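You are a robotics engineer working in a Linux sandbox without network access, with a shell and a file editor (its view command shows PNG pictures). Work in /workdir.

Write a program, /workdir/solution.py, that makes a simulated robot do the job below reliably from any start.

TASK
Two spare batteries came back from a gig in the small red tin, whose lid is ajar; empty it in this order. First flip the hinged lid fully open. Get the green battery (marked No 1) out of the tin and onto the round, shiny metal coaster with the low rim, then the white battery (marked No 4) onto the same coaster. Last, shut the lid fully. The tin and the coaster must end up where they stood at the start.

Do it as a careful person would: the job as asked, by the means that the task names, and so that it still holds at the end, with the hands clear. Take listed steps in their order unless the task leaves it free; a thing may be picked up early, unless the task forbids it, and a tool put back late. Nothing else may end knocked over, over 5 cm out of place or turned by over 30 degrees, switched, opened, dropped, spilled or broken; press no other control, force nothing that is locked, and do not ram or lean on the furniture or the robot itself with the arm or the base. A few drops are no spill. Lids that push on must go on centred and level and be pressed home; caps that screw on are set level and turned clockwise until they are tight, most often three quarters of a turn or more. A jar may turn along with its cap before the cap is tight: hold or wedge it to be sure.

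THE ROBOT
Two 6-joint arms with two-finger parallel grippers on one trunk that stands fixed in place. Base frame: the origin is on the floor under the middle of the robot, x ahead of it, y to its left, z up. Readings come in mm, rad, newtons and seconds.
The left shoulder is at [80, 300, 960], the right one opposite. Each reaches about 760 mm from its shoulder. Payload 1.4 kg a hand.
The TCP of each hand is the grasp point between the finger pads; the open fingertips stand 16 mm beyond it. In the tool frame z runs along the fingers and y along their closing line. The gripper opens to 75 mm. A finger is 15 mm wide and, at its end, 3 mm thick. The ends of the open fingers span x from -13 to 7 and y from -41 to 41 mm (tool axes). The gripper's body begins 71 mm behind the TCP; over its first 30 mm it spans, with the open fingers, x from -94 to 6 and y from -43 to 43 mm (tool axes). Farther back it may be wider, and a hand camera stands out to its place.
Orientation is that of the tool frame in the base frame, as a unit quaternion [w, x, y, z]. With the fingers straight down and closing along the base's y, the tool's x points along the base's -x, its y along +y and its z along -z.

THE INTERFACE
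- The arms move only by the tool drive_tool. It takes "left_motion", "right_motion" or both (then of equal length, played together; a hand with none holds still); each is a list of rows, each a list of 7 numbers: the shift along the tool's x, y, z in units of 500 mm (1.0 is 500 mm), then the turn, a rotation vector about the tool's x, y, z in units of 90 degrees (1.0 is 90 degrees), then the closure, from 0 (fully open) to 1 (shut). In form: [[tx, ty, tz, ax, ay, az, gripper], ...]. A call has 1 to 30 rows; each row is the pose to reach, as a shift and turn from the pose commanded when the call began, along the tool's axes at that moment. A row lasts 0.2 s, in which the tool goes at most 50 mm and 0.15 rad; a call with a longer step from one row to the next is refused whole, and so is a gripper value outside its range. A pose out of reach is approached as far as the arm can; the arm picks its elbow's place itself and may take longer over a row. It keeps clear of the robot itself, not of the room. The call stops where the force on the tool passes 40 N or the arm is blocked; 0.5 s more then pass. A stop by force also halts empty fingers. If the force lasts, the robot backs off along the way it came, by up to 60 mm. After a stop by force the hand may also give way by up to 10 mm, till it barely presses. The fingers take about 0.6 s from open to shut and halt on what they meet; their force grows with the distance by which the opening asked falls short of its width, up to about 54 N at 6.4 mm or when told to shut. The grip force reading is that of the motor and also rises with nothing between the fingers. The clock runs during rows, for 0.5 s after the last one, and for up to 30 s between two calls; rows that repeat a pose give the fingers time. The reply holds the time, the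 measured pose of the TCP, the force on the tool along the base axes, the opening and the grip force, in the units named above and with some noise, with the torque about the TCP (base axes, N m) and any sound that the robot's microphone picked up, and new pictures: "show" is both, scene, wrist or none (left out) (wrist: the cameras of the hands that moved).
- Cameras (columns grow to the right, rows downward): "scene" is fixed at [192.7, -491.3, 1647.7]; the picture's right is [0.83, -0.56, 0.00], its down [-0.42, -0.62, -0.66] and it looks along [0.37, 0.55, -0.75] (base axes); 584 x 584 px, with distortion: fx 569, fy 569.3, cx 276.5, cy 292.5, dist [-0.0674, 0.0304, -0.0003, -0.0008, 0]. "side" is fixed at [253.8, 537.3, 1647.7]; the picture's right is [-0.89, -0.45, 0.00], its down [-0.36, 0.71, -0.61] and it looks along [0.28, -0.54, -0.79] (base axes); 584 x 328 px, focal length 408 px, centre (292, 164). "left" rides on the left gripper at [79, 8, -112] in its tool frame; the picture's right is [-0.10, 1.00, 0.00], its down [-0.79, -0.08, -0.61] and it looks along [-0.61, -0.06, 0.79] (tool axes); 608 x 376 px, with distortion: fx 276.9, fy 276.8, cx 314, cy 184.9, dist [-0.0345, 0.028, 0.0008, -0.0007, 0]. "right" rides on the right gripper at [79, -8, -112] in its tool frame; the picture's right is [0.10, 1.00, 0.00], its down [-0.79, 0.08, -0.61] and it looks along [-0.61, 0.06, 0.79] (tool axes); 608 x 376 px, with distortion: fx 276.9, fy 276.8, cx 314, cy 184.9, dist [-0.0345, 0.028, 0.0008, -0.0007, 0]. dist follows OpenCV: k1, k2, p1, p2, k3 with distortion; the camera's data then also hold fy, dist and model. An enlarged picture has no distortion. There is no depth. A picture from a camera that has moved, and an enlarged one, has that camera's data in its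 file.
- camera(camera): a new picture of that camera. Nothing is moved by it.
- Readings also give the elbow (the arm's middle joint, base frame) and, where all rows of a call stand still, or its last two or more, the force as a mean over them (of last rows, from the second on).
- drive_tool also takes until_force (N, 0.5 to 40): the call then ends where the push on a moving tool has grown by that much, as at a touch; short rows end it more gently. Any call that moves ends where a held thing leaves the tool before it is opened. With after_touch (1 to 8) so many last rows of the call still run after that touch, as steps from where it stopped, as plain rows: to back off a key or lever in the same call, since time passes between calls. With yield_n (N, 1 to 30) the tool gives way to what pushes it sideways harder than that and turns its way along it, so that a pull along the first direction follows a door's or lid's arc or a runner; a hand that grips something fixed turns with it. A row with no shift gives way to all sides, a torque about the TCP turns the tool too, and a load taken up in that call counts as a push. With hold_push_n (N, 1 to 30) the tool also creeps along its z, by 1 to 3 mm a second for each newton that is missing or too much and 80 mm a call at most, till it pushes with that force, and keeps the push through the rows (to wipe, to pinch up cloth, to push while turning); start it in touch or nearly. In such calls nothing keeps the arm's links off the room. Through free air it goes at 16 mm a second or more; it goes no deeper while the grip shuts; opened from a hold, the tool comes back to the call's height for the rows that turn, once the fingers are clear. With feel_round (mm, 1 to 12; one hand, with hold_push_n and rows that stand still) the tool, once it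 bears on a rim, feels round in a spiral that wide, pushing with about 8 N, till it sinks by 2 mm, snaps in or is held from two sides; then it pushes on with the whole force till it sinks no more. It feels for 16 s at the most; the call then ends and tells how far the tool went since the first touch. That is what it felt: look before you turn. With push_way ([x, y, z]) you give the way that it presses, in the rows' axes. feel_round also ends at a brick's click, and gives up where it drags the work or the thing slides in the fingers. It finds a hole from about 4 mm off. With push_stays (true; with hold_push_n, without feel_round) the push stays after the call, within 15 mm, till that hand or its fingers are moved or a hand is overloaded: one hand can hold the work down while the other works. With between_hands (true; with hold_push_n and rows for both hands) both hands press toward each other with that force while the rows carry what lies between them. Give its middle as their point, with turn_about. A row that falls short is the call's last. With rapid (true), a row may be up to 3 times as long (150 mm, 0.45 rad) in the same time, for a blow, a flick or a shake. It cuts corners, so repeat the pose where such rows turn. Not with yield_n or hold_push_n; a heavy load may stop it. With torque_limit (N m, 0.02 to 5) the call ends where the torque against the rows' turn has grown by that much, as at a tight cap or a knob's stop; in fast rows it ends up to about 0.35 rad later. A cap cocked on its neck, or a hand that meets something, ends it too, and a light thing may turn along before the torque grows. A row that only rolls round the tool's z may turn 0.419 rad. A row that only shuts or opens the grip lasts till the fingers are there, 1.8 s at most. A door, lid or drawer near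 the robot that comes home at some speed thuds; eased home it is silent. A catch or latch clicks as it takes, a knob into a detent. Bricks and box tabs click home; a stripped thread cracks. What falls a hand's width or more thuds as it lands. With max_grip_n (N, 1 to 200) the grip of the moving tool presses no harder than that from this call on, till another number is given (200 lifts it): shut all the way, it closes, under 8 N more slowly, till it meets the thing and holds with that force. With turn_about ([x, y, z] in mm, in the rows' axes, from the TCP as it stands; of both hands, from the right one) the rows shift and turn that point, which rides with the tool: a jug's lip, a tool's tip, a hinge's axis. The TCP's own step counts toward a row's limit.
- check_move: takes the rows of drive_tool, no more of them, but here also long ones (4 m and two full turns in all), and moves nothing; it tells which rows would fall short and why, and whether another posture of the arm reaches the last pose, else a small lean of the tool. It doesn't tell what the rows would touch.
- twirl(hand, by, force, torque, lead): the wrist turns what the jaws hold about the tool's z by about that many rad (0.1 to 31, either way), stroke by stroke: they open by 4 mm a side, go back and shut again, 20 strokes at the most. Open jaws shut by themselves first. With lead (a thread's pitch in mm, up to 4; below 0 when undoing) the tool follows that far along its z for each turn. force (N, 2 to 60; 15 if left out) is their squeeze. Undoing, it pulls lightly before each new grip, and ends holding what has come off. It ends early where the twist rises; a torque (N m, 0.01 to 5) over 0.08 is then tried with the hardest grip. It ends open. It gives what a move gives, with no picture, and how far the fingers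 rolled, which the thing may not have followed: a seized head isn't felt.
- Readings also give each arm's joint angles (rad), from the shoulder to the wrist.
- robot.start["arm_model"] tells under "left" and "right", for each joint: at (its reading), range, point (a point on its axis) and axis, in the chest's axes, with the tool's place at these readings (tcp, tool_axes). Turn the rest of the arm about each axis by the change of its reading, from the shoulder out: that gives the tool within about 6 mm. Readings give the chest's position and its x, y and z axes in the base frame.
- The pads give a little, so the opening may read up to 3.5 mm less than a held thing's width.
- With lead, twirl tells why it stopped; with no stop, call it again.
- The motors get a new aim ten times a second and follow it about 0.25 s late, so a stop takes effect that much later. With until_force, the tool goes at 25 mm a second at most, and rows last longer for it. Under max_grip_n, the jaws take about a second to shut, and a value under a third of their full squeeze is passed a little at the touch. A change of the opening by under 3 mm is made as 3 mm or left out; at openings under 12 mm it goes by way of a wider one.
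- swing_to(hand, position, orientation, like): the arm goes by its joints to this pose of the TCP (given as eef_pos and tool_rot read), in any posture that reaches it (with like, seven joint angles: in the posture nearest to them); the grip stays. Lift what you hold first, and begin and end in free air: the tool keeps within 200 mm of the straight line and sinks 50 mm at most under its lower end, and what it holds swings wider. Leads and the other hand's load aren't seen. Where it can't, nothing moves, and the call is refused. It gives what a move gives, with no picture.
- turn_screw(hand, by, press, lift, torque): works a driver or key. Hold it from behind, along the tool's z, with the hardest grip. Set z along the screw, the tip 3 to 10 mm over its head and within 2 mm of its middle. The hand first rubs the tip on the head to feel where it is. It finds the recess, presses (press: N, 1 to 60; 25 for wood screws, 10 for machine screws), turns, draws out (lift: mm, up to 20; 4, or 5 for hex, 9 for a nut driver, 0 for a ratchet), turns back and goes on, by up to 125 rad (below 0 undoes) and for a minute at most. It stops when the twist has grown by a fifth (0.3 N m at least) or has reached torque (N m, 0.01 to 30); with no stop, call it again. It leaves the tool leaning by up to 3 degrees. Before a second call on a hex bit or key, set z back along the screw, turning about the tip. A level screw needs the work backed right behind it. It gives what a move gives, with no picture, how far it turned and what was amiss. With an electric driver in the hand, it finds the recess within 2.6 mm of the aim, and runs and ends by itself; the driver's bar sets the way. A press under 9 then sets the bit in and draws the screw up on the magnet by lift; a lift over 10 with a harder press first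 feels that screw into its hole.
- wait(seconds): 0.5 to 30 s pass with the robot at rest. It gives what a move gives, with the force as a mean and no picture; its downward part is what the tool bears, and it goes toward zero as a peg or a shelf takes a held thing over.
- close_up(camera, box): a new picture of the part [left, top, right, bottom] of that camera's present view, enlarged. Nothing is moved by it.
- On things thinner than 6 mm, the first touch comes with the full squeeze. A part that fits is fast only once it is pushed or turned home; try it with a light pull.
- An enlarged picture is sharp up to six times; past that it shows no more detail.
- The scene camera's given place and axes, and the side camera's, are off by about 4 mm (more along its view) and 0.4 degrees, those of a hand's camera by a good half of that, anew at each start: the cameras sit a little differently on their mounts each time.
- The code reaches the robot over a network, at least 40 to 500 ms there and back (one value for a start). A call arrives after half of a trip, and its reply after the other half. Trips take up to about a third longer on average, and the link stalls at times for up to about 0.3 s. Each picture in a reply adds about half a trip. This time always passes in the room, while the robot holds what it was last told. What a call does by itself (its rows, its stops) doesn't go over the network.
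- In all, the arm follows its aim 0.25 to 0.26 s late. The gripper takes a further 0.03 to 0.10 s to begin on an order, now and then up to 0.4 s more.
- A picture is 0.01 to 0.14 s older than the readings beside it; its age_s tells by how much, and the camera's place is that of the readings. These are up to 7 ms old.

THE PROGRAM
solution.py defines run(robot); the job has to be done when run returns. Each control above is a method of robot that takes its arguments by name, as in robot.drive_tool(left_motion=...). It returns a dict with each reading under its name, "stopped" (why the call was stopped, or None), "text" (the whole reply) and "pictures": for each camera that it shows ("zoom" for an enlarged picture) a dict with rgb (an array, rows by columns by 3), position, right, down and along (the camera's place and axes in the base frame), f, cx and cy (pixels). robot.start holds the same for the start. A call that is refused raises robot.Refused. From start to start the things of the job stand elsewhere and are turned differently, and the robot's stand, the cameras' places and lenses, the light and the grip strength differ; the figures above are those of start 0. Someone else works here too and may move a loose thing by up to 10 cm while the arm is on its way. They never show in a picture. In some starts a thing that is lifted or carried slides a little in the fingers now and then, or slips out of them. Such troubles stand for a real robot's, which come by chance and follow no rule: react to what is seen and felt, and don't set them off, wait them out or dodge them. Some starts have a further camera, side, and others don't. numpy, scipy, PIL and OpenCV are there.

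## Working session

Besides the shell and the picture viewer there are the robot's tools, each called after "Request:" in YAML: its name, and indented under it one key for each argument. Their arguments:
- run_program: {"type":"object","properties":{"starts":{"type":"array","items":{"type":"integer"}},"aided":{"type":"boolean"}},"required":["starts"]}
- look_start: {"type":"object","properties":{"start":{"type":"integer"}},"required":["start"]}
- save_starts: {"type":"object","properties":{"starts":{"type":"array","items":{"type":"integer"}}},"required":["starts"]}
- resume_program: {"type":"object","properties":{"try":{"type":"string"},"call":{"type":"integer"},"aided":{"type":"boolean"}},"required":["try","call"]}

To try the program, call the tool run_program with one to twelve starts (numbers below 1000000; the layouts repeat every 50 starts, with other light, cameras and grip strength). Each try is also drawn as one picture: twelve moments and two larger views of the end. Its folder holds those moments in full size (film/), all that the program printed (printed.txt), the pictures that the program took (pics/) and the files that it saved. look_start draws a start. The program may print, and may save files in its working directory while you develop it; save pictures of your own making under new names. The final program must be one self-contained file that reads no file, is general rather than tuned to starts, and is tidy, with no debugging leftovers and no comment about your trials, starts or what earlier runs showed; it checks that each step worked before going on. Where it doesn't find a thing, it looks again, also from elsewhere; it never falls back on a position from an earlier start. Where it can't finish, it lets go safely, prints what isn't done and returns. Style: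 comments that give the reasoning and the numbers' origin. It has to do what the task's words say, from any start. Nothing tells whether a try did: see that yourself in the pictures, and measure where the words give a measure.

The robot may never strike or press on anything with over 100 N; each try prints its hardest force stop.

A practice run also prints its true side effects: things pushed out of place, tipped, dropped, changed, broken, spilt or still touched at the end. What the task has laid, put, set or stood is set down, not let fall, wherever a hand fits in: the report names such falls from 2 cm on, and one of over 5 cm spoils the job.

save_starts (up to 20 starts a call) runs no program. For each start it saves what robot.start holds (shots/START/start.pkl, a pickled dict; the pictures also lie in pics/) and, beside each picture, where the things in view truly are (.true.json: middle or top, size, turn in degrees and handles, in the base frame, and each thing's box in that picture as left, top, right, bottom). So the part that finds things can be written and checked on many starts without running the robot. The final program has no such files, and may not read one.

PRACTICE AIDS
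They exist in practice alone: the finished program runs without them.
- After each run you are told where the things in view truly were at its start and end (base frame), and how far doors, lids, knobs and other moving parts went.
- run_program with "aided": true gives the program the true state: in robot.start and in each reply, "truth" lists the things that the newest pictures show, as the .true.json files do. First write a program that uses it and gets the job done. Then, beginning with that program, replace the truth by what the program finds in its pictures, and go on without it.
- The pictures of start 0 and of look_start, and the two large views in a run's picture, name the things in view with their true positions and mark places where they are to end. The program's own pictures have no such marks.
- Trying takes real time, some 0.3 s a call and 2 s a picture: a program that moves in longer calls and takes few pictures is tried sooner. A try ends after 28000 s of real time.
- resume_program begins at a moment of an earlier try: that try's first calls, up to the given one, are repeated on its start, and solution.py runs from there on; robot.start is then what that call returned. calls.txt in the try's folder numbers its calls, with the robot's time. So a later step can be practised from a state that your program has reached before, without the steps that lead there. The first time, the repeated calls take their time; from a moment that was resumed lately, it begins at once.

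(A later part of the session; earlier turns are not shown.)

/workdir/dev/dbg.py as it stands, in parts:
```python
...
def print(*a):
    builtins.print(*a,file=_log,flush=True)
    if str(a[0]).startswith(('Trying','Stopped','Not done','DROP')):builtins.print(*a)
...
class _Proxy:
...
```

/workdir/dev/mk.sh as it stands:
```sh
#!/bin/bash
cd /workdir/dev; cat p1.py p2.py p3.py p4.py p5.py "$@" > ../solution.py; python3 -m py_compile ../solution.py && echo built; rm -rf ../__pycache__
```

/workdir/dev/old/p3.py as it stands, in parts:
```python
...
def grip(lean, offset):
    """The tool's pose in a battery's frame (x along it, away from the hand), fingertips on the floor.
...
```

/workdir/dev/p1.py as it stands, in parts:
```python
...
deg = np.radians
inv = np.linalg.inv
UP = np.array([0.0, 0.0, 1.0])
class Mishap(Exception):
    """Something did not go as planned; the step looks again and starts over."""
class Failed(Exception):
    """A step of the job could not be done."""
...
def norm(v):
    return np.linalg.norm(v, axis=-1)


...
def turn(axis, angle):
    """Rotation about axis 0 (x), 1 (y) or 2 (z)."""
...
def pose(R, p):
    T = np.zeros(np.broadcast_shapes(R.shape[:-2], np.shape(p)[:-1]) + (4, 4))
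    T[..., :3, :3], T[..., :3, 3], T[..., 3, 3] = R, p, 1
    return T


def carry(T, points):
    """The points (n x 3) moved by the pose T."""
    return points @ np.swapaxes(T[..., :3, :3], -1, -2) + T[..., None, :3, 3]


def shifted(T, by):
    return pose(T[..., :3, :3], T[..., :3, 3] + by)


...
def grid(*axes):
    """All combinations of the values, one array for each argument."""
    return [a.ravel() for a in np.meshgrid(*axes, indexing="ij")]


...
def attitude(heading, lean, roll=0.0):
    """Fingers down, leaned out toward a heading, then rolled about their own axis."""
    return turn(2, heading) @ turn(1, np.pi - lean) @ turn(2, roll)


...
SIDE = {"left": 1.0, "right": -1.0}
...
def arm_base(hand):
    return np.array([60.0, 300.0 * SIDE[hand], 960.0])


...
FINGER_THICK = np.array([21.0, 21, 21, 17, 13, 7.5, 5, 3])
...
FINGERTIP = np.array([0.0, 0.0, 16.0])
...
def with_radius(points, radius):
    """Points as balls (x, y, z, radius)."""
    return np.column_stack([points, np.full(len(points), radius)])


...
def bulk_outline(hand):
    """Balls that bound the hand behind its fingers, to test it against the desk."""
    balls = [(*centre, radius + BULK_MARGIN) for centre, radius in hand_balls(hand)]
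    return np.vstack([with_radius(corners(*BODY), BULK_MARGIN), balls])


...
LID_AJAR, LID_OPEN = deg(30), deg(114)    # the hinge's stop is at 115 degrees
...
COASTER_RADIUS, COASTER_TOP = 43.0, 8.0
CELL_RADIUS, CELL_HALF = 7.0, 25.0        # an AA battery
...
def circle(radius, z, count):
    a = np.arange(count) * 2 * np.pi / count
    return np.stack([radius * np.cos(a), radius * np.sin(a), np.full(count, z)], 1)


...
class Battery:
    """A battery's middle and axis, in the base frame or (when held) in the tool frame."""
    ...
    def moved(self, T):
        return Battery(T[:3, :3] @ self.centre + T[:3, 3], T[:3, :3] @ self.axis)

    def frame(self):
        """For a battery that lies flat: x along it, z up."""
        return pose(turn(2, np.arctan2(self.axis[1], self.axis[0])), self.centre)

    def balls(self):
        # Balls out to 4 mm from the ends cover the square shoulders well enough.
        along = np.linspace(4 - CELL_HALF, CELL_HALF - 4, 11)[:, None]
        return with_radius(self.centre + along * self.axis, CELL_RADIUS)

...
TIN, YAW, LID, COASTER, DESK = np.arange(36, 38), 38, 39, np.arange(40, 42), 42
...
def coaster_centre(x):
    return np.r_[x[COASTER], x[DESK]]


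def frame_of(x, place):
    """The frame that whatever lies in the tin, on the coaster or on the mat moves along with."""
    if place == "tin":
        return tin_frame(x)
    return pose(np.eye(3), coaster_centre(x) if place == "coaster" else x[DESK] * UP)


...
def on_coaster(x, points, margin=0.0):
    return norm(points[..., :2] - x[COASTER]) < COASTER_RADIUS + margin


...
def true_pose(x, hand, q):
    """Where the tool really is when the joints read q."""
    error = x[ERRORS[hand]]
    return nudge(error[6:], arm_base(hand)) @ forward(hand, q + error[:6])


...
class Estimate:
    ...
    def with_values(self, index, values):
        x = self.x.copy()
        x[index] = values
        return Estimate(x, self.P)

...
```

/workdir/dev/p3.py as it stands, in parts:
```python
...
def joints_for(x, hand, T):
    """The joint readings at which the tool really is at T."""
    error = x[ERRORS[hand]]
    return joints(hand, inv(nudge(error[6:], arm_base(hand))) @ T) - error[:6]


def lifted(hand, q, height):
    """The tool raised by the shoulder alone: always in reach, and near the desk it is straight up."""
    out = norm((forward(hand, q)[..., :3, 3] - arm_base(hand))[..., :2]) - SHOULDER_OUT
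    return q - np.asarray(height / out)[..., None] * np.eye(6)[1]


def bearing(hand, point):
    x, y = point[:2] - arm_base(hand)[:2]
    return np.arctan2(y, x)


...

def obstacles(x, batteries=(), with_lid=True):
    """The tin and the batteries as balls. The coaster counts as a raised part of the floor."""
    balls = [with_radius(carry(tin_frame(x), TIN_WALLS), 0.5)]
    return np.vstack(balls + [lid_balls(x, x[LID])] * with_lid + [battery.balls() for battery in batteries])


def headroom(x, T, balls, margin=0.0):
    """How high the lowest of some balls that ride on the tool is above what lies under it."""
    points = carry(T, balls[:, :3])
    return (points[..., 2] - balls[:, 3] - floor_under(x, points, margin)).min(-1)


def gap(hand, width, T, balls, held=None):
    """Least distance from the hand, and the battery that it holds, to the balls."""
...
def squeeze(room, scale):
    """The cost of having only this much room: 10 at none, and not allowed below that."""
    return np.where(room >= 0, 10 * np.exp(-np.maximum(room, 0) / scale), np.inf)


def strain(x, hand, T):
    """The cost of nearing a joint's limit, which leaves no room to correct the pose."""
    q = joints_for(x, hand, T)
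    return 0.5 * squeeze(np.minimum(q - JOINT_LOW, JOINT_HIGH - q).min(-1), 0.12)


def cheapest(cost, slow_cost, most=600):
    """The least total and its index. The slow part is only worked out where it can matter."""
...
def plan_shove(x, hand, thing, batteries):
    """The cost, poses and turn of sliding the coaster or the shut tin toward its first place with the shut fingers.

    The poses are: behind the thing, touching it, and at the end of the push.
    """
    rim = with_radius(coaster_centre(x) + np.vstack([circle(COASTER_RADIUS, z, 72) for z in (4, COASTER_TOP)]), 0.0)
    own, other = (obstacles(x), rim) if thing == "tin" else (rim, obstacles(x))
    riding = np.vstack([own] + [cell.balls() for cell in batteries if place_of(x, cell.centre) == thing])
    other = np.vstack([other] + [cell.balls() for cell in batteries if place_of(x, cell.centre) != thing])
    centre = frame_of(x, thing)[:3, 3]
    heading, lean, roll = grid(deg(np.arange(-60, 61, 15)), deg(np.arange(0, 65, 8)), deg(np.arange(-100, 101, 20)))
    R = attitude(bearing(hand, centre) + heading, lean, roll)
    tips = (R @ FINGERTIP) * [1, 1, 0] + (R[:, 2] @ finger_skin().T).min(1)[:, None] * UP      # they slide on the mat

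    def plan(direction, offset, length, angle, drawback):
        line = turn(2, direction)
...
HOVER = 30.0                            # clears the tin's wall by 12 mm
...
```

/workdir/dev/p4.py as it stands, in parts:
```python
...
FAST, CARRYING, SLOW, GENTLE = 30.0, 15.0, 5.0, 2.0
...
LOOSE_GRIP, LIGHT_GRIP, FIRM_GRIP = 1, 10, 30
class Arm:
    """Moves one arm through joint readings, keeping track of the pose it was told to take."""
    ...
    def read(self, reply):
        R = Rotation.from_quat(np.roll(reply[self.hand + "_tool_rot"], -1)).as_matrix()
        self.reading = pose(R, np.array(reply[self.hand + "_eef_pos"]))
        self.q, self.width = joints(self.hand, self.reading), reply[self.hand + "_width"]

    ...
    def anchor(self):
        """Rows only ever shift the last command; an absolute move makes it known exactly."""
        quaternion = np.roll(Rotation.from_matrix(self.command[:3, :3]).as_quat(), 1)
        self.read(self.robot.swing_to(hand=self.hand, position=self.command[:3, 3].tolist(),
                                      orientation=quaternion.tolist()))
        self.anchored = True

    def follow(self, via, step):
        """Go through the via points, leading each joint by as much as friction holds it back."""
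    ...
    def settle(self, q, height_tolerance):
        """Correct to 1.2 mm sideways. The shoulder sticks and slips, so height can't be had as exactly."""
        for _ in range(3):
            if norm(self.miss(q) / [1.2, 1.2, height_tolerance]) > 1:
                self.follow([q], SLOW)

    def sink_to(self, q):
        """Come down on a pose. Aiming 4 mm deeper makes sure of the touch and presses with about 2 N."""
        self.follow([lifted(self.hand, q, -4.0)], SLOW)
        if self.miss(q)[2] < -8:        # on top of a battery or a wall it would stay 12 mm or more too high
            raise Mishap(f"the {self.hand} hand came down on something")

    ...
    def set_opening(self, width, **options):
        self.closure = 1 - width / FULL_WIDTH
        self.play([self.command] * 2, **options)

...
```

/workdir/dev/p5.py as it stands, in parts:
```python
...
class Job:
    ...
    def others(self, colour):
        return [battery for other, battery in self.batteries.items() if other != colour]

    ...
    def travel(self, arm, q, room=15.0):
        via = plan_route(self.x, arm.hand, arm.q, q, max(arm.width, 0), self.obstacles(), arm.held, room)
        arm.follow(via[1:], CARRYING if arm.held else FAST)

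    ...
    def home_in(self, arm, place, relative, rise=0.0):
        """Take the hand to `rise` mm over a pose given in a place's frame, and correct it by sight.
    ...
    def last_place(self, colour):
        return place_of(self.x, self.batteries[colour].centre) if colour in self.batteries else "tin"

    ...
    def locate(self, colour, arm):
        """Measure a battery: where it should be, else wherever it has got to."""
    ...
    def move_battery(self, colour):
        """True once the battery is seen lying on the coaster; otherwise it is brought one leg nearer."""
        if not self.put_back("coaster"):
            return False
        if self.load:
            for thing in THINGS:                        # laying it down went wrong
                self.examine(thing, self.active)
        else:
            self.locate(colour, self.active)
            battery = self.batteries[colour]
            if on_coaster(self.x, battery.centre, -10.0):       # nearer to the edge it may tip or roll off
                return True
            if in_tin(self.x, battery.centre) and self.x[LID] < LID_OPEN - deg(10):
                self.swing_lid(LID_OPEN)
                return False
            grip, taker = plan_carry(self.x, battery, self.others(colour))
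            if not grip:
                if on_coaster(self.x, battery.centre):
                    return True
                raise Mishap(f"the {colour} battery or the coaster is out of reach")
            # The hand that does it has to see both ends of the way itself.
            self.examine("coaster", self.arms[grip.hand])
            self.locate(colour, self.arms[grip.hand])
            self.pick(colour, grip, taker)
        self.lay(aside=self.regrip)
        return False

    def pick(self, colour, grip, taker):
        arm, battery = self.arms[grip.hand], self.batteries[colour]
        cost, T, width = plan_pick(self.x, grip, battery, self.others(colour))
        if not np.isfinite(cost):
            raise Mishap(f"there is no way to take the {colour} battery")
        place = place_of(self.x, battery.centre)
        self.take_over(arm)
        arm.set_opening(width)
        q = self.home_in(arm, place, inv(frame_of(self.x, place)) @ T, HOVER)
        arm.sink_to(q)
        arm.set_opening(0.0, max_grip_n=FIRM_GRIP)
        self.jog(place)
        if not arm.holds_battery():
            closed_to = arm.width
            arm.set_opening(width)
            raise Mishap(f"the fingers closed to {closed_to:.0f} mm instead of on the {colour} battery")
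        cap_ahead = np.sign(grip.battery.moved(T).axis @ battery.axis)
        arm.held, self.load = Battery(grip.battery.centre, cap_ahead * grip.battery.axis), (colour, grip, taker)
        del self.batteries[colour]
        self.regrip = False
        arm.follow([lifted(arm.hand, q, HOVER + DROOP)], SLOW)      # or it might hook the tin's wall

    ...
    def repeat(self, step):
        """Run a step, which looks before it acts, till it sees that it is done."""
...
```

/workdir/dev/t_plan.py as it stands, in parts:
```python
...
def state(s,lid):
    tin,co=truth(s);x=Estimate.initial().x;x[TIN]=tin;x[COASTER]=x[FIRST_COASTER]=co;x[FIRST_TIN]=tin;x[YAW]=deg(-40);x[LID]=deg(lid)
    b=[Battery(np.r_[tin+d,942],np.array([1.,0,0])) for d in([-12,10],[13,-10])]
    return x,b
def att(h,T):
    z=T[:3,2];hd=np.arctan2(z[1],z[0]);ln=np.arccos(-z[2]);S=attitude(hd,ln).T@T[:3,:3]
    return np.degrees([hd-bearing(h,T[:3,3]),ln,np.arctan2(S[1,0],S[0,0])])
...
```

```bash
cd /workdir/runs; for s in 070_start762 070_start752; do echo == $s; ls $s; wc -l $s/calls.txt; head -12 $s/printed.txt; done; sed -n 60,130p 070_start762/calls.txt | cut -c1-110
```

```text
== 070_start762
calls.txt
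film
film.png
pics
printed.txt
solution.py
211 070_start762/calls.txt
Done: find the tin and the coaster
Done: open the lid
Trying again: the right arm stopped in row 20 (right hand): the held thing left the tool; the commanded pose is now the measured one
Trying again: the green battery or the coaster is out of reach
Trying again: the green battery or the coaster is out of reach
Trying again: the green battery or the coaster is out of reach
Trying again: the green battery or the coaster is out of reach
Trying again: the green battery or the coaster is out of reach
Trying again: the green battery or the coaster is out of reach
Trying again: the green battery or the coaster is out of reach
Trying again: the green battery or the coaster is out of reach
Trying again: the green battery or the coaster is out of reach
== 070_start752
calls.txt
film
film.png
pics
printed.txt
solution.py
232 070_start752/calls.txt
Done: find the tin and the coaster
Done: open the lid
Trying again: the green battery or the coaster is out of reach
Trying again: the green battery or the coaster is out of reach
Trying again: the green battery or the coaster is out of reach
Trying again: the green battery or the coaster is out of reach
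Trying again: the green battery or the coaster is out of reach
Trying again: the green battery or the coaster is out of reach
Trying again: the green battery or the coaster is out of reach
Trying again: the green battery or the coaster is out of reach
Trying again: the green battery or the coaster is out of reach
Trying again: the green battery or the coaster is out of reach
60 104.2 s wait
61 107.0 s drive_tool
62 112.4 s drive_tool
63 112.5 s close_up
64 115.1 s drive_tool
65 115.2 s close_up
66 115.4 s close_up
67 115.6 s close_up
68 123.4 s drive_tool
69 124.4 s drive_tool
70 126.2 s drive_tool
71 128.4 s drive_tool
72 129.2 s swing_to
73 129.3 s camera
74 135.2 s drive_tool
75 136.0 s drive_tool
76 136.1 s close_up
77 139.3 s drive_tool
78 139.4 s close_up
79 142.3 s drive_tool
80 142.4 s close_up
81 145.2 s drive_tool
82 145.4 s close_up
83 145.7 s close_up
84 145.9 s close_up
85 147.7 s drive_tool
86 153.3 s drive_tool
87 154.5 s drive_tool
88 156.2 s drive_tool
89 159.0 s drive_tool
90 160.8 s drive_tool
91 164.6 s drive_tool
92 169.4 s drive_tool
93 172.0 s drive_tool
94 176.6 s drive_tool
95 177.4 s swing_to
96 183.4 s drive_tool
97 184.2 s drive_tool
98 184.3 s close_up
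99 187.9 s drive_tool
100 188.1 s close_up
101 188.3 s camera
102 188.4 s close_up
103 191.1 s drive_tool
104 191.2 s close_up
105 191.5 s close_up
106 191.7 s close_up
107 196.4 s drive_tool
108 196.5 s close_up
109 199.7 s drive_tool
110 199.7 s close_up
111 200.0 s close_up
112 200.2 s close_up
113 204.8 s drive_tool
114 204.9 s close_up
115 208.5 s drive_tool
116 208.6 s close_up
117 208.8 s close_up
118 209.0 s close_up
119 213.8 s drive_tool
120 213.9 s close_up
121 217.3 s drive_tool
122 217.4 s close_up
123 217.7 s close_up
124 217.9 s close_up
125 222.6 s drive_tool
126 222.8 s close_up
127 226.7 s drive_tool
128 226.8 s close_up
129 227.1 s close_up
130 227.4 s close_up
```

```bash
cd /workdir/runs; sed -n 84,150p 070_start752/calls.txt | paste - - - | cut -c1-110; cat ../dev/t_plan.py; cat ../dev/t_carry.py; cat ../dev/exp1.py; cd ../dev; (time python3 - <<'E'
__name__='x';exec(open('t_plan.py').read())
for s in range(50):
    x,_=state(s,114);print(s,x[COASTER].round(),'%.0f %.0f'%tuple(norm(x[COASTER]-arm_base(h)[:2]) for h in SIDE),'tin',x[TIN].round(),end=' | ' if s%2==0 else '\n')
E
) 2>&1 | head -30
```

```text
84 178.8 s close_up	85 179.6 s close_up	86 180.2 s close_up
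87 182.3 s drive_tool	88 188.2 s drive_tool	89 189.3 s drive_tool
90 192.2 s drive_tool	91 194.3 s drive_tool	92 198.4 s drive_tool
93 203.6 s drive_tool	94 204.0 s close_up	95 206.0 s drive_tool
96 208.5 s drive_tool	97 213.9 s drive_tool	98 216.6 s drive_tool
99 217.9 s wait	100 219.3 s wait	101 220.7 s wait
102 222.1 s wait	103 223.5 s wait	104 224.9 s wait
105 226.3 s wait	106 227.7 s wait	107 230.0 s drive_tool
108 231.9 s wait	109 233.8 s drive_tool	110 239.1 s drive_tool
111 241.6 s drive_tool	112 243.5 s drive_tool	113 245.2 s drive_tool
114 246.9 s drive_tool	115 251.4 s drive_tool	116 254.9 s drive_tool
117 257.9 s drive_tool	118 261.6 s drive_tool	119 262.0 s close_up
120 265.6 s drive_tool	121 266.0 s close_up	122 267.1 s camera
123 267.7 s close_up	124 271.8 s drive_tool	125 272.2 s close_up
126 272.9 s close_up	127 273.5 s close_up	128 278.5 s drive_tool
129 278.9 s close_up	130 282.7 s drive_tool	131 283.1 s close_up
132 283.8 s close_up	133 284.4 s close_up	134 289.6 s drive_tool
135 290.0 s close_up	136 293.6 s drive_tool	137 294.0 s close_up
138 294.7 s close_up	139 295.4 s close_up	140 300.7 s drive_tool
141 301.1 s close_up	142 307.3 s drive_tool	143 311.2 s drive_tool
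144 311.6 s close_up	145 312.2 s close_up	146 312.9 s close_up
147 317.6 s drive_tool	148 317.9 s close_up	149 321.4 s drive_tool
150 321.8 s close_up		
import pickle,json,glob,time,sys
for f in('p1','p2','p3'):exec(open(f+'.py').read())
np.set_printoptions(suppress=True,linewidth=200,precision=1)
def truth(s):
    th=[t for f in glob.glob(f'../shots/{s}/pics/*.true.json') for t in json.load(open(f))['things']]
    return np.array([t for t in th if 'tin lid' in t['name']][0]['pivot'][:2])-[20.6,24.5],np.array([t for t in th if 'coaster' in t['name']][0]['centre'][:2])
def state(s,lid):
    tin,co=truth(s);x=Estimate.initial().x;x[TIN]=tin;x[COASTER]=x[FIRST_COASTER]=co;x[FIRST_TIN]=tin;x[YAW]=deg(-40);x[LID]=deg(lid)
    b=[Battery(np.r_[tin+d,942],np.array([1.,0,0])) for d in([-12,10],[13,-10])]
    return x,b
def att(h,T):
    z=T[:3,2];hd=np.arctan2(z[1],z[0]);ln=np.arccos(-z[2]);S=attitude(hd,ln).T@T[:3,:3]
    return np.degrees([hd-bearing(h,T[:3,3]),ln,np.arctan2(S[1,0],S[0,0])])
if __name__=='__main__':
  seen=set()
  for s in range(50):
    tin=tuple(truth(s)[0].round(-1))
    if tin in seen:continue
    seen.add(tin);print(s,tin)
    for l0,l1 in((29.6,115),(115,0)):
        x,b=state(s,l0);o=f'  {l0}->{l1}'
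        for h in SIDE:
            t=time.time();c,p=plan_stroke(x,h,b if l1 else [],deg(l1),2)
            o+=f' | {h} {c:.1f} {time.time()-t:.1f}s'
            if p is not None:o+=f' att {att(h,p[4])} tip {carry(inv(tin_frame(x)@lid_frame(x[LID]))@p[4],FINGERTIP[None])[0]}'
        print(o)
    x,b=state(s,115)
    for h in SIDE:
        c,T=plan_look(x,h,joints(h,pose(attitude(0,deg(25)),[426,300*SIDE[h],1060])),np.r_[x[TIN],953],obstacles(x,b),20)
        eye=(T@camera_mount(h))[:3,3]-np.r_[x[TIN],953];print('  look',h,round(c,1),att(h,T),'dist',norm(eye).round(),'elev',np.degrees(np.arcsin(unit(eye)[2])).round())
__name__='x';exec(open('t_plan.py').read())
def gname(g):
    k=GRIPS.index(g)%30;return g.hand[0],(15,25,35,43,50)[k//6],(-15,-8,0,9,15,21)[k%6]
def describe(x,b,oth,depth=0):
    t=time.time()
    g,tk=plan_carry(x,b,oth)
    if not g:return 'NONE',None
    pc,T,w=plan_pick(x,g,b,oth)
    rc,U=plan_release(x,g,*(coaster_spots(x,g,oth) if g is tk else relay_spots(x,tk,oth)),oth)
    if U is None:return 'NOREL',None
    nb=g.battery.moved(U);B=U@inv(g.pose)
    fall=nb.centre[2]-floor_under(x,nb.centre)-7;nb.centre[2]-=fall;nb.axis=unit(nb.axis*[1,1,0])
    nb.centre+=fall*np.tan(np.arcsin(B[2,1]))*unit(np.cross(UP,nb.axis))
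    if not on_coaster(x,nb.centre) and depth<2:
        o2,nb2=describe(x,nb,oth,depth+1);return f'{"%s%d/%d"%gname(g)} p{pc:.0f} →'+o2,nb2
    o=f'{"%s%d/%d"%gname(g)} p{pc:.0f} r{rc:.1f} tw {np.degrees(np.arcsin(B[2,1])):.0f} sl {np.degrees(np.arcsin(-B[2,0])):.0f} fall {fall:.1f} R {norm(nb.centre[:2]-x[COASTER]):.0f}'
    so=norm((nb.centre-25*nb.axis)[:2]-x[COASTER])-43
    if so>2:nb.centre+=min(so+5,g.overlap)*nb.axis;o+=f'>{norm(nb.centre[:2]-x[COASTER]):.0f}'
    return o+f' {time.time()-t:.1f}s',nb
if __name__=='x':
  for s in map(int,sys.argv[1:]) if sys.argv[1:] else range(50):
    x,(g,w)=state(s,114)
    o,ng=describe(x,g,[w]);o2=describe(x,w,[ng])[0] if ng else ''
    print(s,x[COASTER].round().astype(int),'|',o,'||',o2,flush=True)

def run(robot):
    np.set_printoptions(suppress=True,linewidth=200,precision=3)
    arm=Arm(robot,'right');arm.raised=True;arm.closure=1.0
    arm.anchor()
    base=np.array([0.389,1.05,0.46,0.42,-0.03,-0.918])
    print(arm.q)
    for e in (0.70,0.62,0.58,0.55,0.52,0.50,0.48,0.46,0.44,0.42,0.40,0.46,0.50,0.54):
        q=base.copy();q[2]=e;q[1]-=(e-0.46)/2;q[3]-=(e-0.46)/2
        try:arm.follow([q],SLOW*2)
        except Mishap as m:print(m)
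        rows=[]
        for k in range(8):
            r=robot.wait(seconds=0.5);arm.read(r);rows.append(np.r_[r['right_joint angles'][3],r['right_eef_pos'][2]])
        rows=np.array(rows)
        print(e,'told %.3f'%joints('right',arm.command)[2],rows[:,0],'dz %.1f'%np.ptp(rows[:,1]))
0 [734. -16.] 744 731 tin [620. 100.] | 1 [777. -55.] 800 758 tin [620. 100.]
2 [760.  -3.] 763 760 tin [620. 100.] | 3 [745. -70.] 779 723 tin [620.   0.]
4 [488. -80.] 572 481 tin [570.  50.] | 5 [575. -51.] 623 572 tin [520. 100.]
6 [559. -34.] 600 565 tin [520. 100.] | 7 [737. -31.] 754 728 tin [620. 100.]
8 [565.   0.] 587 587 tin [520. 150.] | 9 [580. -15.] 608 593 tin [570. 100.]
10 [ 775. -147.] 843 731 tin [620.   0.] | 11 [681. -46.] 711 671 tin [570. 100.]
12 [752.  -3.] 755 753 tin [620. 100.] | 13 [703.  39.] 694 727 tin [570. 100.]
14 [448. -48.] 521 463 tin [470. 100.] | 15 [567. -63.] 624 560 tin [520.  50.]
16 [500.  16.] 524 542 tin [520. 150.] | 17 [522. -20.] 562 540 tin [520. 100.]
18 [679. -73.] 723 659 tin [570.  50.] | 19 [546. -39.] 593 552 tin [570. 100.]
20 [637. -72.] 687 620 tin [570.  50.] | 21 [ 780. -126.] 837 741 tin [620.   0.]
22 [465. -43.] 531 480 tin [520. 100.] | 23 [ 779. -122.] 834 741 tin [620.   0.]
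24 [528. -96.] 613 511 tin [570.  50.] | 25 [711. -79.] 753 687 tin [570.  50.]
26 [ 780. -130.] 839 740 tin [620.   0.] | 27 [635. -40.] 668 631 tin [570. 100.]
28 [461. -78.] 551 458 tin [470.  50.] | 29 [470. -39.] 532 486 tin [520. 100.]
30 [561.   6.] 581 587 tin [520. 150.] | 31 [469.  -3.] 509 505 tin [470. 150.]
32 [ 682. -103.] 741 652 tin [570.  50.] | 33 [430. -64.] 519 439 tin [520. 100.]
34 [671. -91.] 725 646 tin [570.  50.] | 35 [764.  -7.] 768 763 tin [620. 100.]
36 [489. -24.] 538 510 tin [470. 100.] | 37 [ 643. -111.] 713 613 tin [570.  50.]
38 [451. -35.] 515 472 tin [520. 100.] | 39 [562. -45.] 609 563 tin [520. 100.]
40 [703. -99.] 757 674 tin [570.  50.] | 41 [680.  24.] 679 700 tin [570. 150.]
42 [550. -33.] 592 558 tin [520. 100.] | 43 [538. -74.] 607 529 tin [520.  50.]
44 [734. -53.] 761 718 tin [570. 100.] | 45 [ 676. -101.] 735 647 tin [570.  50.]
46 [760. -11.] 766 757 tin [620. 100.] | 47 [443. -38.] 511 464 tin [520. 100.]
48 [767.   9.] 765 772 tin [620. 100.] | 49 [733. -85.] 775 707 tin [620.   0.]

real	0m1.397s
user	0m0.761s
sys	0m0.208s
```

View /workdir/runs/070_start752/film.png

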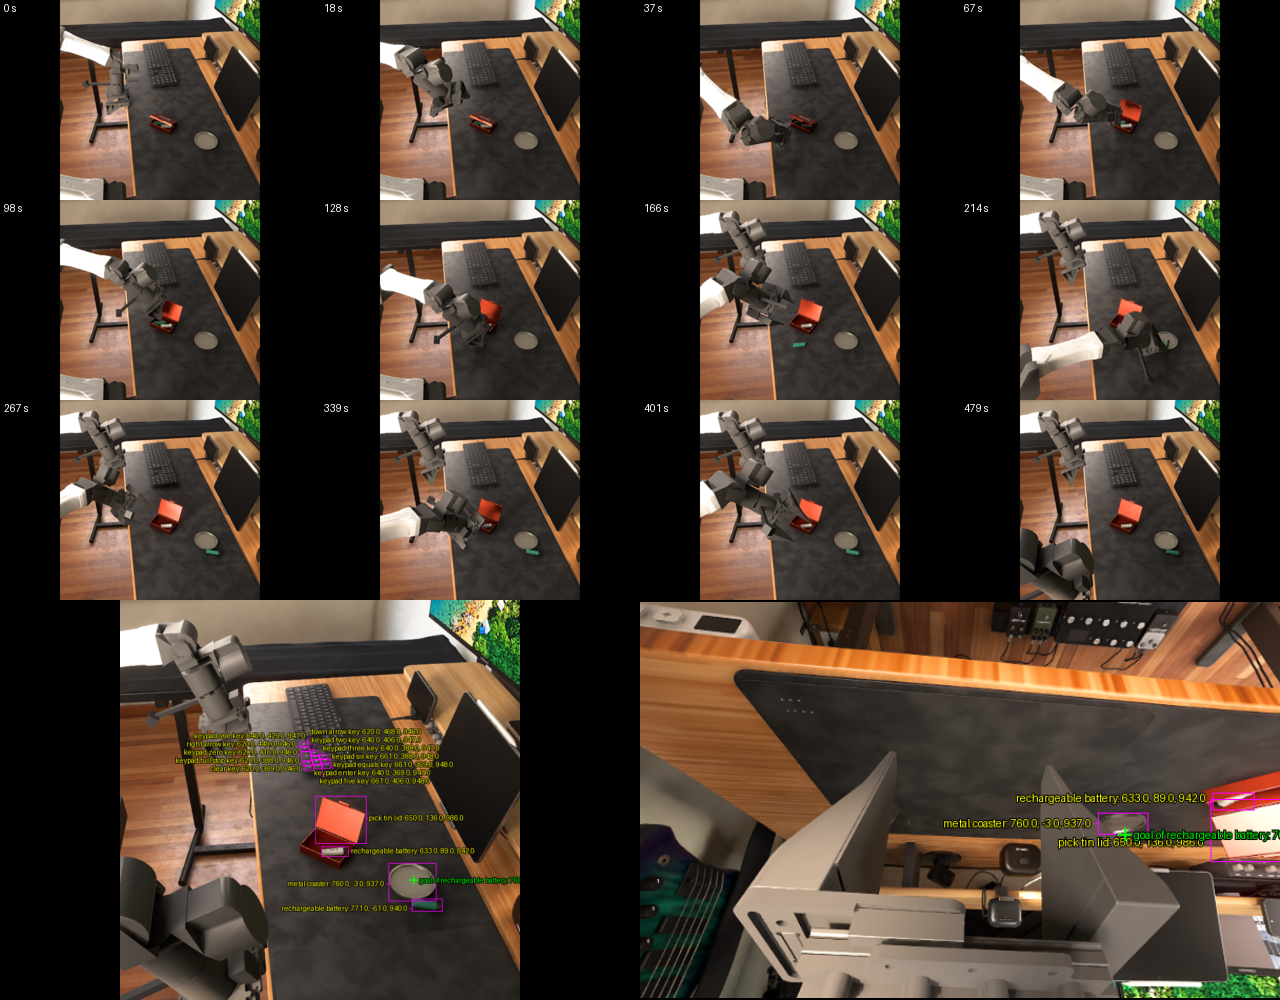

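```bash
cd /workdir/dev && mkdir -p old/v9 && cp p1.py p2.py p3.py p4.py p5.py old/v9/ && grep -n "def calibrate_mount" -A32 p2.py | head -60; grep -n "def find_battery" -A62 p2.py
```

```text
68:def calibrate_mount(hand, views):
69-    """The camera's true place on the hand, from where the open fingers show in its pictures.
70-
71-    The mount is off by some 2 mm, which is most of the play in the grasp. The fingers stay
72-    put while the background changes, so their edges add up over the pictures.
73-    """
74-    # The straight parts of a finger's outline (ends in the tool frame, number of points).
75-    edges = [((6.5, 40.4, 14), (6.5, 44.7, -10), 14), ((6.5, 46.7, -16), (6.5, 59.6, -46), 14),
76-             ((-8.5, 37.8, 14), (-50, 39.8, -35), 16), ((5.8, 38.3, 16), (5.8, 40.7, 16), 3)]
77-    mount = camera_mount(hand)
78-    lines = [carry(inv(mount), np.linspace(a, b, n) * [1, side, 1]) for a, b, n in edges for side in (-1, 1)]
79-    slopes = [gradients(view.rgb) for view in views]
80-    best = np.zeros(3)
81-    for step in (0.6, 0.15):
82-        across = np.arange(-10, 11) * step
83-        shifts = best + np.stack(grid(across, across, np.arange(-4, 5) * 3 * step), 1)
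84-        score = 0
85-        for (view, (du, dv)), points in itertools.product(zip(views, slopes), lines):
86-            tu, tv = unit(view.pixels(points[-1]) - view.pixels(points[0])).astype(np.float32)
87-            score += sample(np.sqrt(norm(du * tv - dv * tu)), view.pixels(points - shifts[:, None])).sum(1)
88-        best = shifts[score.argmax()]
89-    return mount @ pose(np.eye(3), best)
90-
91-
92-def top_view(view, x, height, step=2.0):
93-    """The picture laid flat on a level plane over the part of the desk that is in reach."""
94-    xs, ys = np.arange(300, 960, step), np.arange(-450, 450, step)
95-    places = np.stack(grid(xs, ys, [x[DESK] + height]), 1).reshape(len(xs), len(ys), 3)
96-    uv = view.project(x, places)
97-    return sample(view.rgb, uv), view.usable(uv), places
98-
99-
100-def peaks(score, places, count, apart):
372:def find_battery(view, x, colour, around, radius, last=None):
373-    """The best battery of a colour lying within the radius of a point, and its score.
374-
375-    `last` is how it lay when last known. Finding it there again takes less proof than elsewhere.
376-    """
377-    mm = view.scale(x, around)
378-    seen = view.free * (1 - hidden_by_tin(view, x))
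379-    tint = redness(view.rgb)**6 + greenness(view.rgb)       # the cap is grey, but mirrors some of the tin's red
380-    layers = np.dstack([np.log(view.rgb + 20), PAINT[colour](view.rgb), tint, seen]).astype(np.float32)
381-
382-    def scores(guesses, reach):
383-        parts = np.array_split(guesses, len(guesses) // 4000 + 1)
384-        score = np.concatenate([battery_scores(view, x, layers, part, reach) for part in parts])
385-        # On the dark mat the cap hardly shows; then it is taken to point the way it did before.
386-        return score + 0.03 * (turn(2, guesses[:, 2])[:, :, 0] @ last.axis - 1) if last else score
387-
388-    def bonus(guesses):
389-        return 0.14 * (norm(guesses[..., :2] - last.centre[:2]) < 8) if last else 0.0
390-
391-    # Only places with the right colour and some contrast nearby are worth trying at every yaw.
392-    places = around[:2] + np.stack(grid(*[np.arange(-radius, radius + 1, 2.5)] * 2), 1)
393-    uv = view.project(x, np.column_stack([places, floor_under(x, places) + CELL_RADIUS]))
394-    green = cv2.GaussianBlur(layers[..., 1], (0, 0), mm)
395-    contrast = cv2.morphologyEx(green, cv2.MORPH_GRADIENT, np.ones([int(20 * mm)] * 2, np.uint8))
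396-    painted = cv2.GaussianBlur(layers[..., 3] * seen, (0, 0), 2 * mm)
397-    places = places[(sample(painted, uv) > 0.5) & (sample(contrast, uv) > 0.2)]
398-    if not len(places):
399-        return None, 0.0
400-    k, yaw = grid(np.arange(len(places)), deg(np.arange(0, 360, 12)))
401-    guesses = np.column_stack([places[k], yaw])
402-    found = []
403-    for guess in guesses[np.argsort(-scores(guesses, 2.5) - bonus(guesses) / 2)[:16]]:
404-        for step, reach in ((1.0, 1.8), (0.4, 1.0)):
405-            near = guess + np.stack(grid(*[np.arange(-3, 4) * step] * 2, np.arange(-3, 4) * step * deg(2.5)), 1)
406-            score = scores(near, reach)
407-            guess = near[score.argmax()]
408-        found.append((guess, score.max()))
409-    # Only half of the bonus counts against rival guesses, so that a mistake is not kept up for ever.
410-    guess, score = max(found, key=lambda entry: entry[1] + bonus(entry[0]) / 2)
411-    centre = np.r_[guess[:2], floor_under(x, guess) + CELL_RADIUS]
412-    return Battery(centre, turn(2, guess[2])[:, 0]), float(score + bonus(guess))
```

```bash
cd /workdir/dev && cat >> p3.py <<'E'


def plan_drag(x, hand, battery, others):
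    """The cost and the first and last pose of drawing a battery nearer, with a shut fingertip pressed on its back.

    Rolled on its side, the hand can lean out till it is nearly level, and so reaches 100 mm further
    than any grip. The battery is drawn along its axis, the one way that it doesn't roll.
    """
    out = turn(2, bearing(hand, battery.centre))[:, 0]
    way = -np.sign(battery.axis @ out) * battery.axis
    heading, lean, roll, along, length = grid(deg(np.arange(-30, 31, 10)), deg(np.arange(40, 76, 4)),
                                              deg([-102, -90, -78, -66, 66, 78, 90, 102]), [0, 8, 15], [15, 30, 50, 70])
    R = attitude(bearing(hand, battery.centre) + heading, lean, roll)
    edge = R @ FINGERTIP - FINGER_THICK[-1] * np.sign(R[:, 2, 1:2]) * R[:, :, 1]      # of the lower finger
    T = pose(R, battery.centre + along[:, None] * way + CELL_RADIUS * UP - edge)
    path = np.array([shifted(T, part * length[:, None] * way) for part in (0, 0.5, 1)])
    drawn = np.vstack([battery.balls() + np.r_[by * way, 0] for by in (0, 35, 70)])
    fixed = np.vstack([obstacles(x, others), coaster_balls(x)])
    free = np.min(cdist(drawn[:, :3], fixed[:, :3]) - fixed[:, 3], 1) - CELL_RADIUS
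    room = np.array([free[(drawn[:, :3] - battery.centre) @ way < by + CELL_HALF].min() for by in length])
    # Each mm that it comes nearer is worth 0.1. A tip near its end, or a slanting one, may slip off.
    cost = (strain(x, hand, path).max(0) + squeeze(headroom(x, path, bulk_outline(hand)).min(0), 4)
            + squeeze(room + 4, 2) + (70 + length * (way @ out)) / 10 + (along / 12)**2 + 8 * R[:, 2, 0]**2)
    total, k = cheapest(cost, lambda i: squeeze(gap(hand, 0, path[:, i], fixed).min(0) - 2, 4))
    return total, path[[0, -1], k]
E
python3 - <<'E'
s=open('p3.py').read()
s=s.replace('''def obstacles(x, batteries=(), with_lid=True):''','''def coaster_balls(x):
    return with_radius(coaster_centre(x) + np.vstack([circle(COASTER_RADIUS, z, 72) for z in (4, COASTER_TOP)]), 0.0)


def obstacles(x, batteries=(), with_lid=True):''')
s=s.replace('''    rim = with_radius(coaster_centre(x) + np.vstack([circle(COASTER_RADIUS, z, 72) for z in (4, COASTER_TOP)]), 0.0)
    own, other = (obstacles(x), rim) if thing == "tin" else (rim, obstacles(x))
''','''    own, other = (obstacles(x), coaster_balls(x)) if thing == "tin" else (coaster_balls(x), obstacles(x))
''')
open('p3.py','w').write(s)
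E
cat > t_drag.py <<'E'
__name__='x';exec(open('t_plan.py').read())
for s,p,yaw in ((2,(771,-61),54),(12,(717,-70),3),(12,(779,-93),54),(48,(790,-40),54),(2,(700,0),0),(2,(800,-70),20),(10,(760,-90),-20),(2,(720,-80),100)):
    x,(g,w)=state(s,114);b=Battery(np.r_[p,940.],turn(2,deg(yaw))[:,0])
    for h in SIDE:
        t=time.time();c,P=plan_drag(x,h,b,[w])
        print(s,p,yaw,h,'d %.0f'%norm(b.centre[:2]-arm_base(h)[:2]),'c %.1f'%c,*((att(h,P[0]),'e %.2f'%joints_for(x,h,P[0])[2],(P[1]-P[0])[:2,3],'tip',carry(inv(b.frame())@P[0],FINGERTIP[None])[0]) if np.isfinite(c) else ()),'%.1fs'%(time.time()-t))
E
python3 t_drag.py
```

```text
2 (771, -61) 54 left d 797 c inf 0.1s
2 (771, -61) 54 right d 750 c 8.9 [-9.8 64.  90. ] e 0.74 [-41.1 -56.6] tip [-7.1 -0.9  9.7] 0.1s
12 (717, -70) 3 left d 754 c 3.6 [-9.8 64.  90. ] e 0.68 [-69.9  -3.7] tip [-7.  -0.9  9.7] 0.1s
12 (717, -70) 3 right d 696 c 0.5 [ 0. 56. 90.] e 0.93 [-69.9  -3.7] tip [1.6 0.5 9.5] 0.1s
12 (779, -93) 54 left d 819 c inf 0.1s
12 (779, -93) 54 right d 748 c 3.5 [ 10.6  64.  -90. ] e 0.76 [-41.1 -56.6] tip [-6.8 -0.6  9.7] 0.1s
48 (790, -40) 54 left d 805 c inf 0.1s
48 (790, -40) 54 right d 775 c 14.2 [-9.5 68.  90. ] e 0.58 [-41.1 -56.6] tip [-14.2  -0.8   9.8] 0.1s
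2 (700, 0) 0 left d 707 c inf 0.1s
2 (700, 0) 0 right d 707 c inf 0.1s
2 (800, -70) 20 left d 827 c inf 0.1s
2 (800, -70) 20 right d 775 c 8.4 [-10.1  68.   90. ] e 0.64 [-65.8 -23.9] tip [-13.9  -0.2   9.8] 0.1s
10 (760, -90) -20 left d 801 c inf 0.1s
10 (760, -90) -20 right d 731 c 4.5 [-10.6  60.   90. ] e 0.84 [-65.8  23.9] tip [-6.7  0.7  9.6] 0.1s
2 (720, -80) 100 left d 762 c 13.5 [-0.5 68.  90. ] e 0.59 [-5.2 29.5] tip [ 7.3 -0.9  9.8] 0.1s
2 (720, -80) 100 right d 696 c 6.1 [ 0. 56. 90.] e 0.94 [ 12.2 -68.9] tip [ 0.2 -1.7  9.5] 0.1s
```

```bash
cd /workdir/dev && python3 - <<'E'
s=open('p5.py').read()
s=s.replace('''                if on_coaster(self.x, battery.centre):
                    return True
                raise Mishap(f"the {colour} battery or the coaster is out of reach")
''','''                if on_coaster(self.x, battery.centre):
                    return True
                self.draw_near(colour)
                return False
''')
s=s.replace('''    def pick(self, colour, grip, taker):''','''    def draw_near(self, colour):
        """Bring a battery that has got beyond every grip back toward the robot."""
        def plan(hand):
            return plan_drag(self.x, hand, self.batteries[colour], self.others(colour))

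        arm = self.arms[min(SIDE, key=lambda hand: plan(hand)[0])]
        self.locate(colour, arm)
        cost, path = plan(arm.hand)
        if self.last_place(colour) != "mat" or not np.isfinite(cost):
            raise Mishap(f"the {colour} battery or the coaster is out of reach")
        arm.set_opening(0.0, max_grip_n=LIGHT_GRIP)
        arm.sink_to(self.home_in(arm, "mat", inv(frame_of(self.x, "mat")) @ path[0], HOVER))
        way = (path[1] - path[0])[:3, 3]
        self.batteries[colour] = self.batteries[colour].moved(pose(np.eye(3), way / 2))
        via = joints_for(self.x, arm.hand, np.linspace(*path, 5)[1:])
        arm.follow(lifted(arm.hand, via, -6.0), SLOW)
        arm.follow([lifted(arm.hand, via[-1], HOVER)], SLOW)

    def pick(self, colour, grip, taker):''')
open('p5.py','w').write(s)
E
cat > mid.py <<'E'

# resume in the middle of the job, lid open
def _truth(robot):
    t=robot.camera(camera='scene').get('truth') or [];t=t['things'] if isinstance(t,dict) else t
    return [(np.array(k['centre']).round(),k.get('turn')) for k in t if 'battery' in k['name'] or 'coaster' in k['name']]
def _mid(robot):
    p=_Proxy(robot);st=dict(robot.wait(seconds=0.5));st['pictures']={}
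    for c in ('scene','side','left','right'):
        try:st['pictures'][c]=robot.camera(camera=c)['pictures'][c]
        except robot.Refused:pass
    p.start=st;job=Job(p);job.lid_guesses=[LID_OPEN];job.estimate=job.estimate.with_values(LID,LID_OPEN)
    for a in job.arms.values():
        if a.reading[2,3]>960:
            a.anchor();a.raised=True;a.follow([a.home],FAST)
    job.repeat(job.survey);return job
E
cat > exp5.py <<'E'

_dn=Job.draw_near
def _draw_near(self,colour):
    f0=Arm.follow
    def f(a,via,step):
        f0(a,via,step);T=true_pose(self.x,a.hand,a.q)
        if T[2,3]<1000:builtins.print('tip',carry(T,FINGERTIP[None])[0],'F',a.F,_truth(self.robot))
    Arm.follow=f
    try:_dn(self,colour)
    finally:Arm.follow=f0
    _G['n']=_G.get('n',0)+1
    if _G['n']>2:raise Failed('enough')
Job.draw_near=_draw_near
def run(robot):
    job=_mid(robot)
    try:job.repeat(lambda:job.move_battery('green'))
    except Failed as f:print('Stopped',f)
E
./mk.sh dbg.py mid.py exp5.py
```

```text
built
```

Request:
resume_program:
  try: "070_start762"
  call: 103
  aided: true

```text
start 762: the program ran to its end; ended at 348 s after 99 calls; force stops 0; side effects: none; picture: runs/072_start762/film.png
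truly, at the start (base frame, mm): pick tin lid middle [621.0, 101.0, 971.0], turned to 29.6 degrees (shut 0.0, open 115.0); rechargeable battery middle [608.0, 110.0, 942.0], turned -90.0 degrees; metal coaster middle [752.0, -3.0, 937.0], turned 90.0 degrees; rechargeable battery middle [633.0, 90.0, 942.0], turned -90.0 degrees; clear key middle [620.0, 369.0, 946.0], slid to -0.0 (shut 0.0, open 2.0); keypad full stop key middle [620.0, 388.0, 946.0], slid to -0.0 (shut 0.0, open 2.0); keypad zero key middle [620.0, 416.0, 946.0], slid to -0.0 (shut 0.0, open 2.0); keypad enter key middle [640.0, 369.0, 947.0], slid to -0.0 (shut 0.0, open 2.0); keypad three key middle [640.0, 388.0, 947.0], slid to -0.0 (shut 0.0, open 2.0); keypad two key middle [640.0, 406.0, 947.0], slid to -0.0 (shut 0.0, open 2.0); right arrow key middle [620.0, 449.0, 946.0], slid to -0.0 (shut 0.0, open 2.0); keypad equals key middle [661.0, 369.0, 948.0], slid to -0.0 (shut 0.0, open 2.0); keypad one key middle [640.0, 425.0, 947.0], slid to -0.0 (shut 0.0, open 2.0); keypad six key middle [661.0, 388.0, 948.0], slid to -0.0 (shut 0.0, open 2.0); down arrow key middle [620.0, 468.0, 946.0], slid to -0.0 (shut 0.0, open 2.0); keypad five key middle [661.0, 406.0, 948.0], slid to -0.0 (shut 0.0, open 2.0)
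truly, at the end (base frame, mm): pick tin lid middle [650.0, 136.0, 986.0], turned to 114.6 degrees (shut 0.0, open 115.0); rechargeable battery middle [699.0, -72.0, 940.0], turned -87.0 degrees; metal coaster middle [752.0, -3.0, 937.0], turned 90.0 degrees; rechargeable battery middle [633.0, 91.0, 942.0], turned -88.0 degrees; pick tin middle [620.0, 100.0, 943.0], turned -40.0 degrees; desk mat middle [682.0, 113.0, 932.0], turned -90.0 degrees; clear key middle [620.0, 369.0, 946.0], slid to -0.0 (shut 0.0, open 2.0); keypad full stop key middle [620.0, 388.0, 946.0], slid to -0.0 (shut 0.0, open 2.0); keypad enter key middle [640.0, 369.0, 947.0], slid to -0.0 (shut 0.0, open 2.0); mouse pad middle [685.0, -301.0, 934.0], turned -90.0 degrees; keypad zero key middle [620.0, 416.0, 946.0], slid to -0.0 (shut 0.0, open 2.0); keypad three key middle [640.0, 388.0, 947.0], slid to -0.0 (shut 0.0, open 2.0); keypad two key middle [640.0, 406.0, 947.0], slid to -0.0 (shut 0.0, open 2.0); keypad equals key middle [661.0, 369.0, 948.0], slid to -0.0 (shut 0.0, open 2.0); right arrow key middle [620.0, 449.0, 946.0], slid to -0.0 (shut 0.0, open 2.0); keypad six key middle [661.0, 388.0, 948.0], slid to -0.0 (shut 0.0, open 2.0)
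truly, parts that move: pick tin lid turns from 0 (shut) to 115 (open) degrees: 29.6 at the start, 29.6 to 114.6 on the way, 114.6 at the end; clear key slides from 0 (shut) to 2 (open) mm: -0 at the start, -0 to -0 on the way, -0 at the end; keypad full stop key slides from 0 (shut) to 2 (open) mm: -0 at the start, -0 to -0 on the way, -0 at the end; keypad zero key slides from 0 (shut) to 2 (open) mm: -0 at the start, -0 to -0 on the way, -0 at the end; keypad enter key slides from 0 (shut) to 2 (open) mm: -0 at the start, -0 to -0 on the way, -0 at the end; keypad three key slides from 0 (shut) to 2 (open) mm: -0 at the start, -0 to -0 on the way, -0 at the end; keypad two key slides from 0 (shut) to 2 (open) mm: -0 at the start, -0 to -0 on the way, -0 at the end; right arrow key slides from 0 (shut) to 2 (open) mm: -0 at the start, -0 to -0 on the way, -0 at the end
tip [722.9 -68.9 977.1] F [-4.1, -0.7, 0.7] [(array([717., -70., 940.]), None), (array([752.,  -3., 937.]), None), (array([633.,  91., 942.]), None)]
tip [724.2 -68.9 976.8] F [-4.7, -2.1, 0.1] [(array([717., -70., 940.]), None), (array([752.,  -3., 937.]), None), (array([633.,  91., 942.]), None)]
tip [725.2 -69.3 949.8] F [-3.4, -1.8, 1.2] [(array([717., -70., 940.]), None), (array([752.,  -3., 937.]), None), (array([633.,  91., 942.]), None)]
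tip [655.1 -77.2 939.3] F [5.9, 1.2, -0.5] [(array([711., -71., 940.]), None), (array([752.,  -3., 937.]), None), (array([633.,  91., 942.]), None)]
tip [654.1 -76.6 975.2] F [2.8, 1.6, -1.5] [(array([711., -71., 940.]), None), (array([752.,  -3., 937.]), None), (array([633.,  91., 942.]), None)]
tip [718.4 -69.4 980.3] F [-5.9, -1.5, -0.2] [(array([711., -71., 940.]), None), (array([752.,  -3., 937.]), None), (array([633.,  91., 942.]), None)]
tip [719.4 -69.8 949.5] F [-7.9, -2.6, -0.7] [(array([712., -71., 940.]), None), (array([752.,  -3., 937.]), None), (array([633.,  91., 942.]), None)]
tip [649.3 -75.  940. ] F [5.9, 0.5, 0.1] [(array([705., -72., 940.]), None), (array([752.,  -3., 937.]), None), (array([633.,  91., 942.]), None)]
tip [648.6 -74.6 972.8] F [1.9, 1.0, -2.1] [(array([705., -72., 940.]), None), (array([752.,  -3., 937.]), None), (array([633.,  91., 942.]), None)]
tip [713.1 -73.  979.6] F [-0.1, 0.6, 0.8] [(array([705., -72., 940.]), None), (array([752.,  -3., 937.]), None), (array([633.,  91., 942.]), None)]
tip [714.1 -70.8 950.1] F [-2.8, -2.2, 1.2] [(array([705., -72., 940.]), None), (array([752.,  -3., 937.]), None), (array([633.,  91., 942.]), None)]
tip [644.2 -76.1 939.7] F [5.6, 2.1, 0.5] [(array([699., -72., 940.]), None), (array([752.,  -3., 937.]), None), (array([633.,  91., 942.]), None)]
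tip [643.  -76.1 975.7] F [3.9, 2.2, -0.4] [(array([699., -72., 940.]), None), (array([752.,  -3., 937.]), None), (array([633.,  91., 942.]), None)]
Stopped enough
```

```bash
cd /workdir/dev && cat > exp6.py <<'E'

def run(robot):
    job=_mid(robot);arm=job.arms['right']
    job.locate('green',arm)
    def bat():
        c=min((c for c,_ in _truth(robot)),key=lambda c:norm(c-job.batteries['green'].centre));return c
    def tr():
        t=robot.camera(camera='scene').get('truth');t=t['things'] if isinstance(t,dict) else t
        return min((np.array(k['centre']) for k in t if 'battery' in k['name']),key=lambda c:norm(c-job.batteries['green'].centre))
    arm.set_opening(0.0, max_grip_n=LIGHT_GRIP)
    b=job.batteries['green'];way=-np.sign(b.axis[0])*b.axis
    for depth,step,roll,lean in ((3,SLOW,90,56),(10,SLOW,90,56),(20,SLOW,90,56),(10,1.0,90,56),(10,20.0,90,56),(10,SLOW,60,52),(10,SLOW,30,45)):
        c=tr();R=attitude(bearing('right',c),deg(lean),deg(roll))
        edge=R@FINGERTIP-3*np.sign(R[2,1])*R[:,1]
        T=pose(R,c-10*way+7*UP-edge)
        q=joints_for(job.x,'right',T)
        job.travel(arm,lifted('right',q,15));arm.settle(lifted('right',q,15),8)
        arm.follow([lifted('right',q,-depth)],SLOW);out=[]
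        for d in (0,13,26):
            if d:arm.follow([lifted('right',joints_for(job.x,'right',shifted(T,d*way)),-depth)],step)
            tip=carry(true_pose(job.x,'right',arm.q),FINGERTIP[None])[0];out.append(f'tip {tip} bat {tr()} Fz {arm.F[2]}')
        arm.follow([lifted('right',arm.q,15)],SLOW)
        builtins.print(depth,step,roll,lean,'|',' | '.join(out),'end',tr())
E
./mk.sh dbg.py mid.py exp6.py
```

```text
built
```

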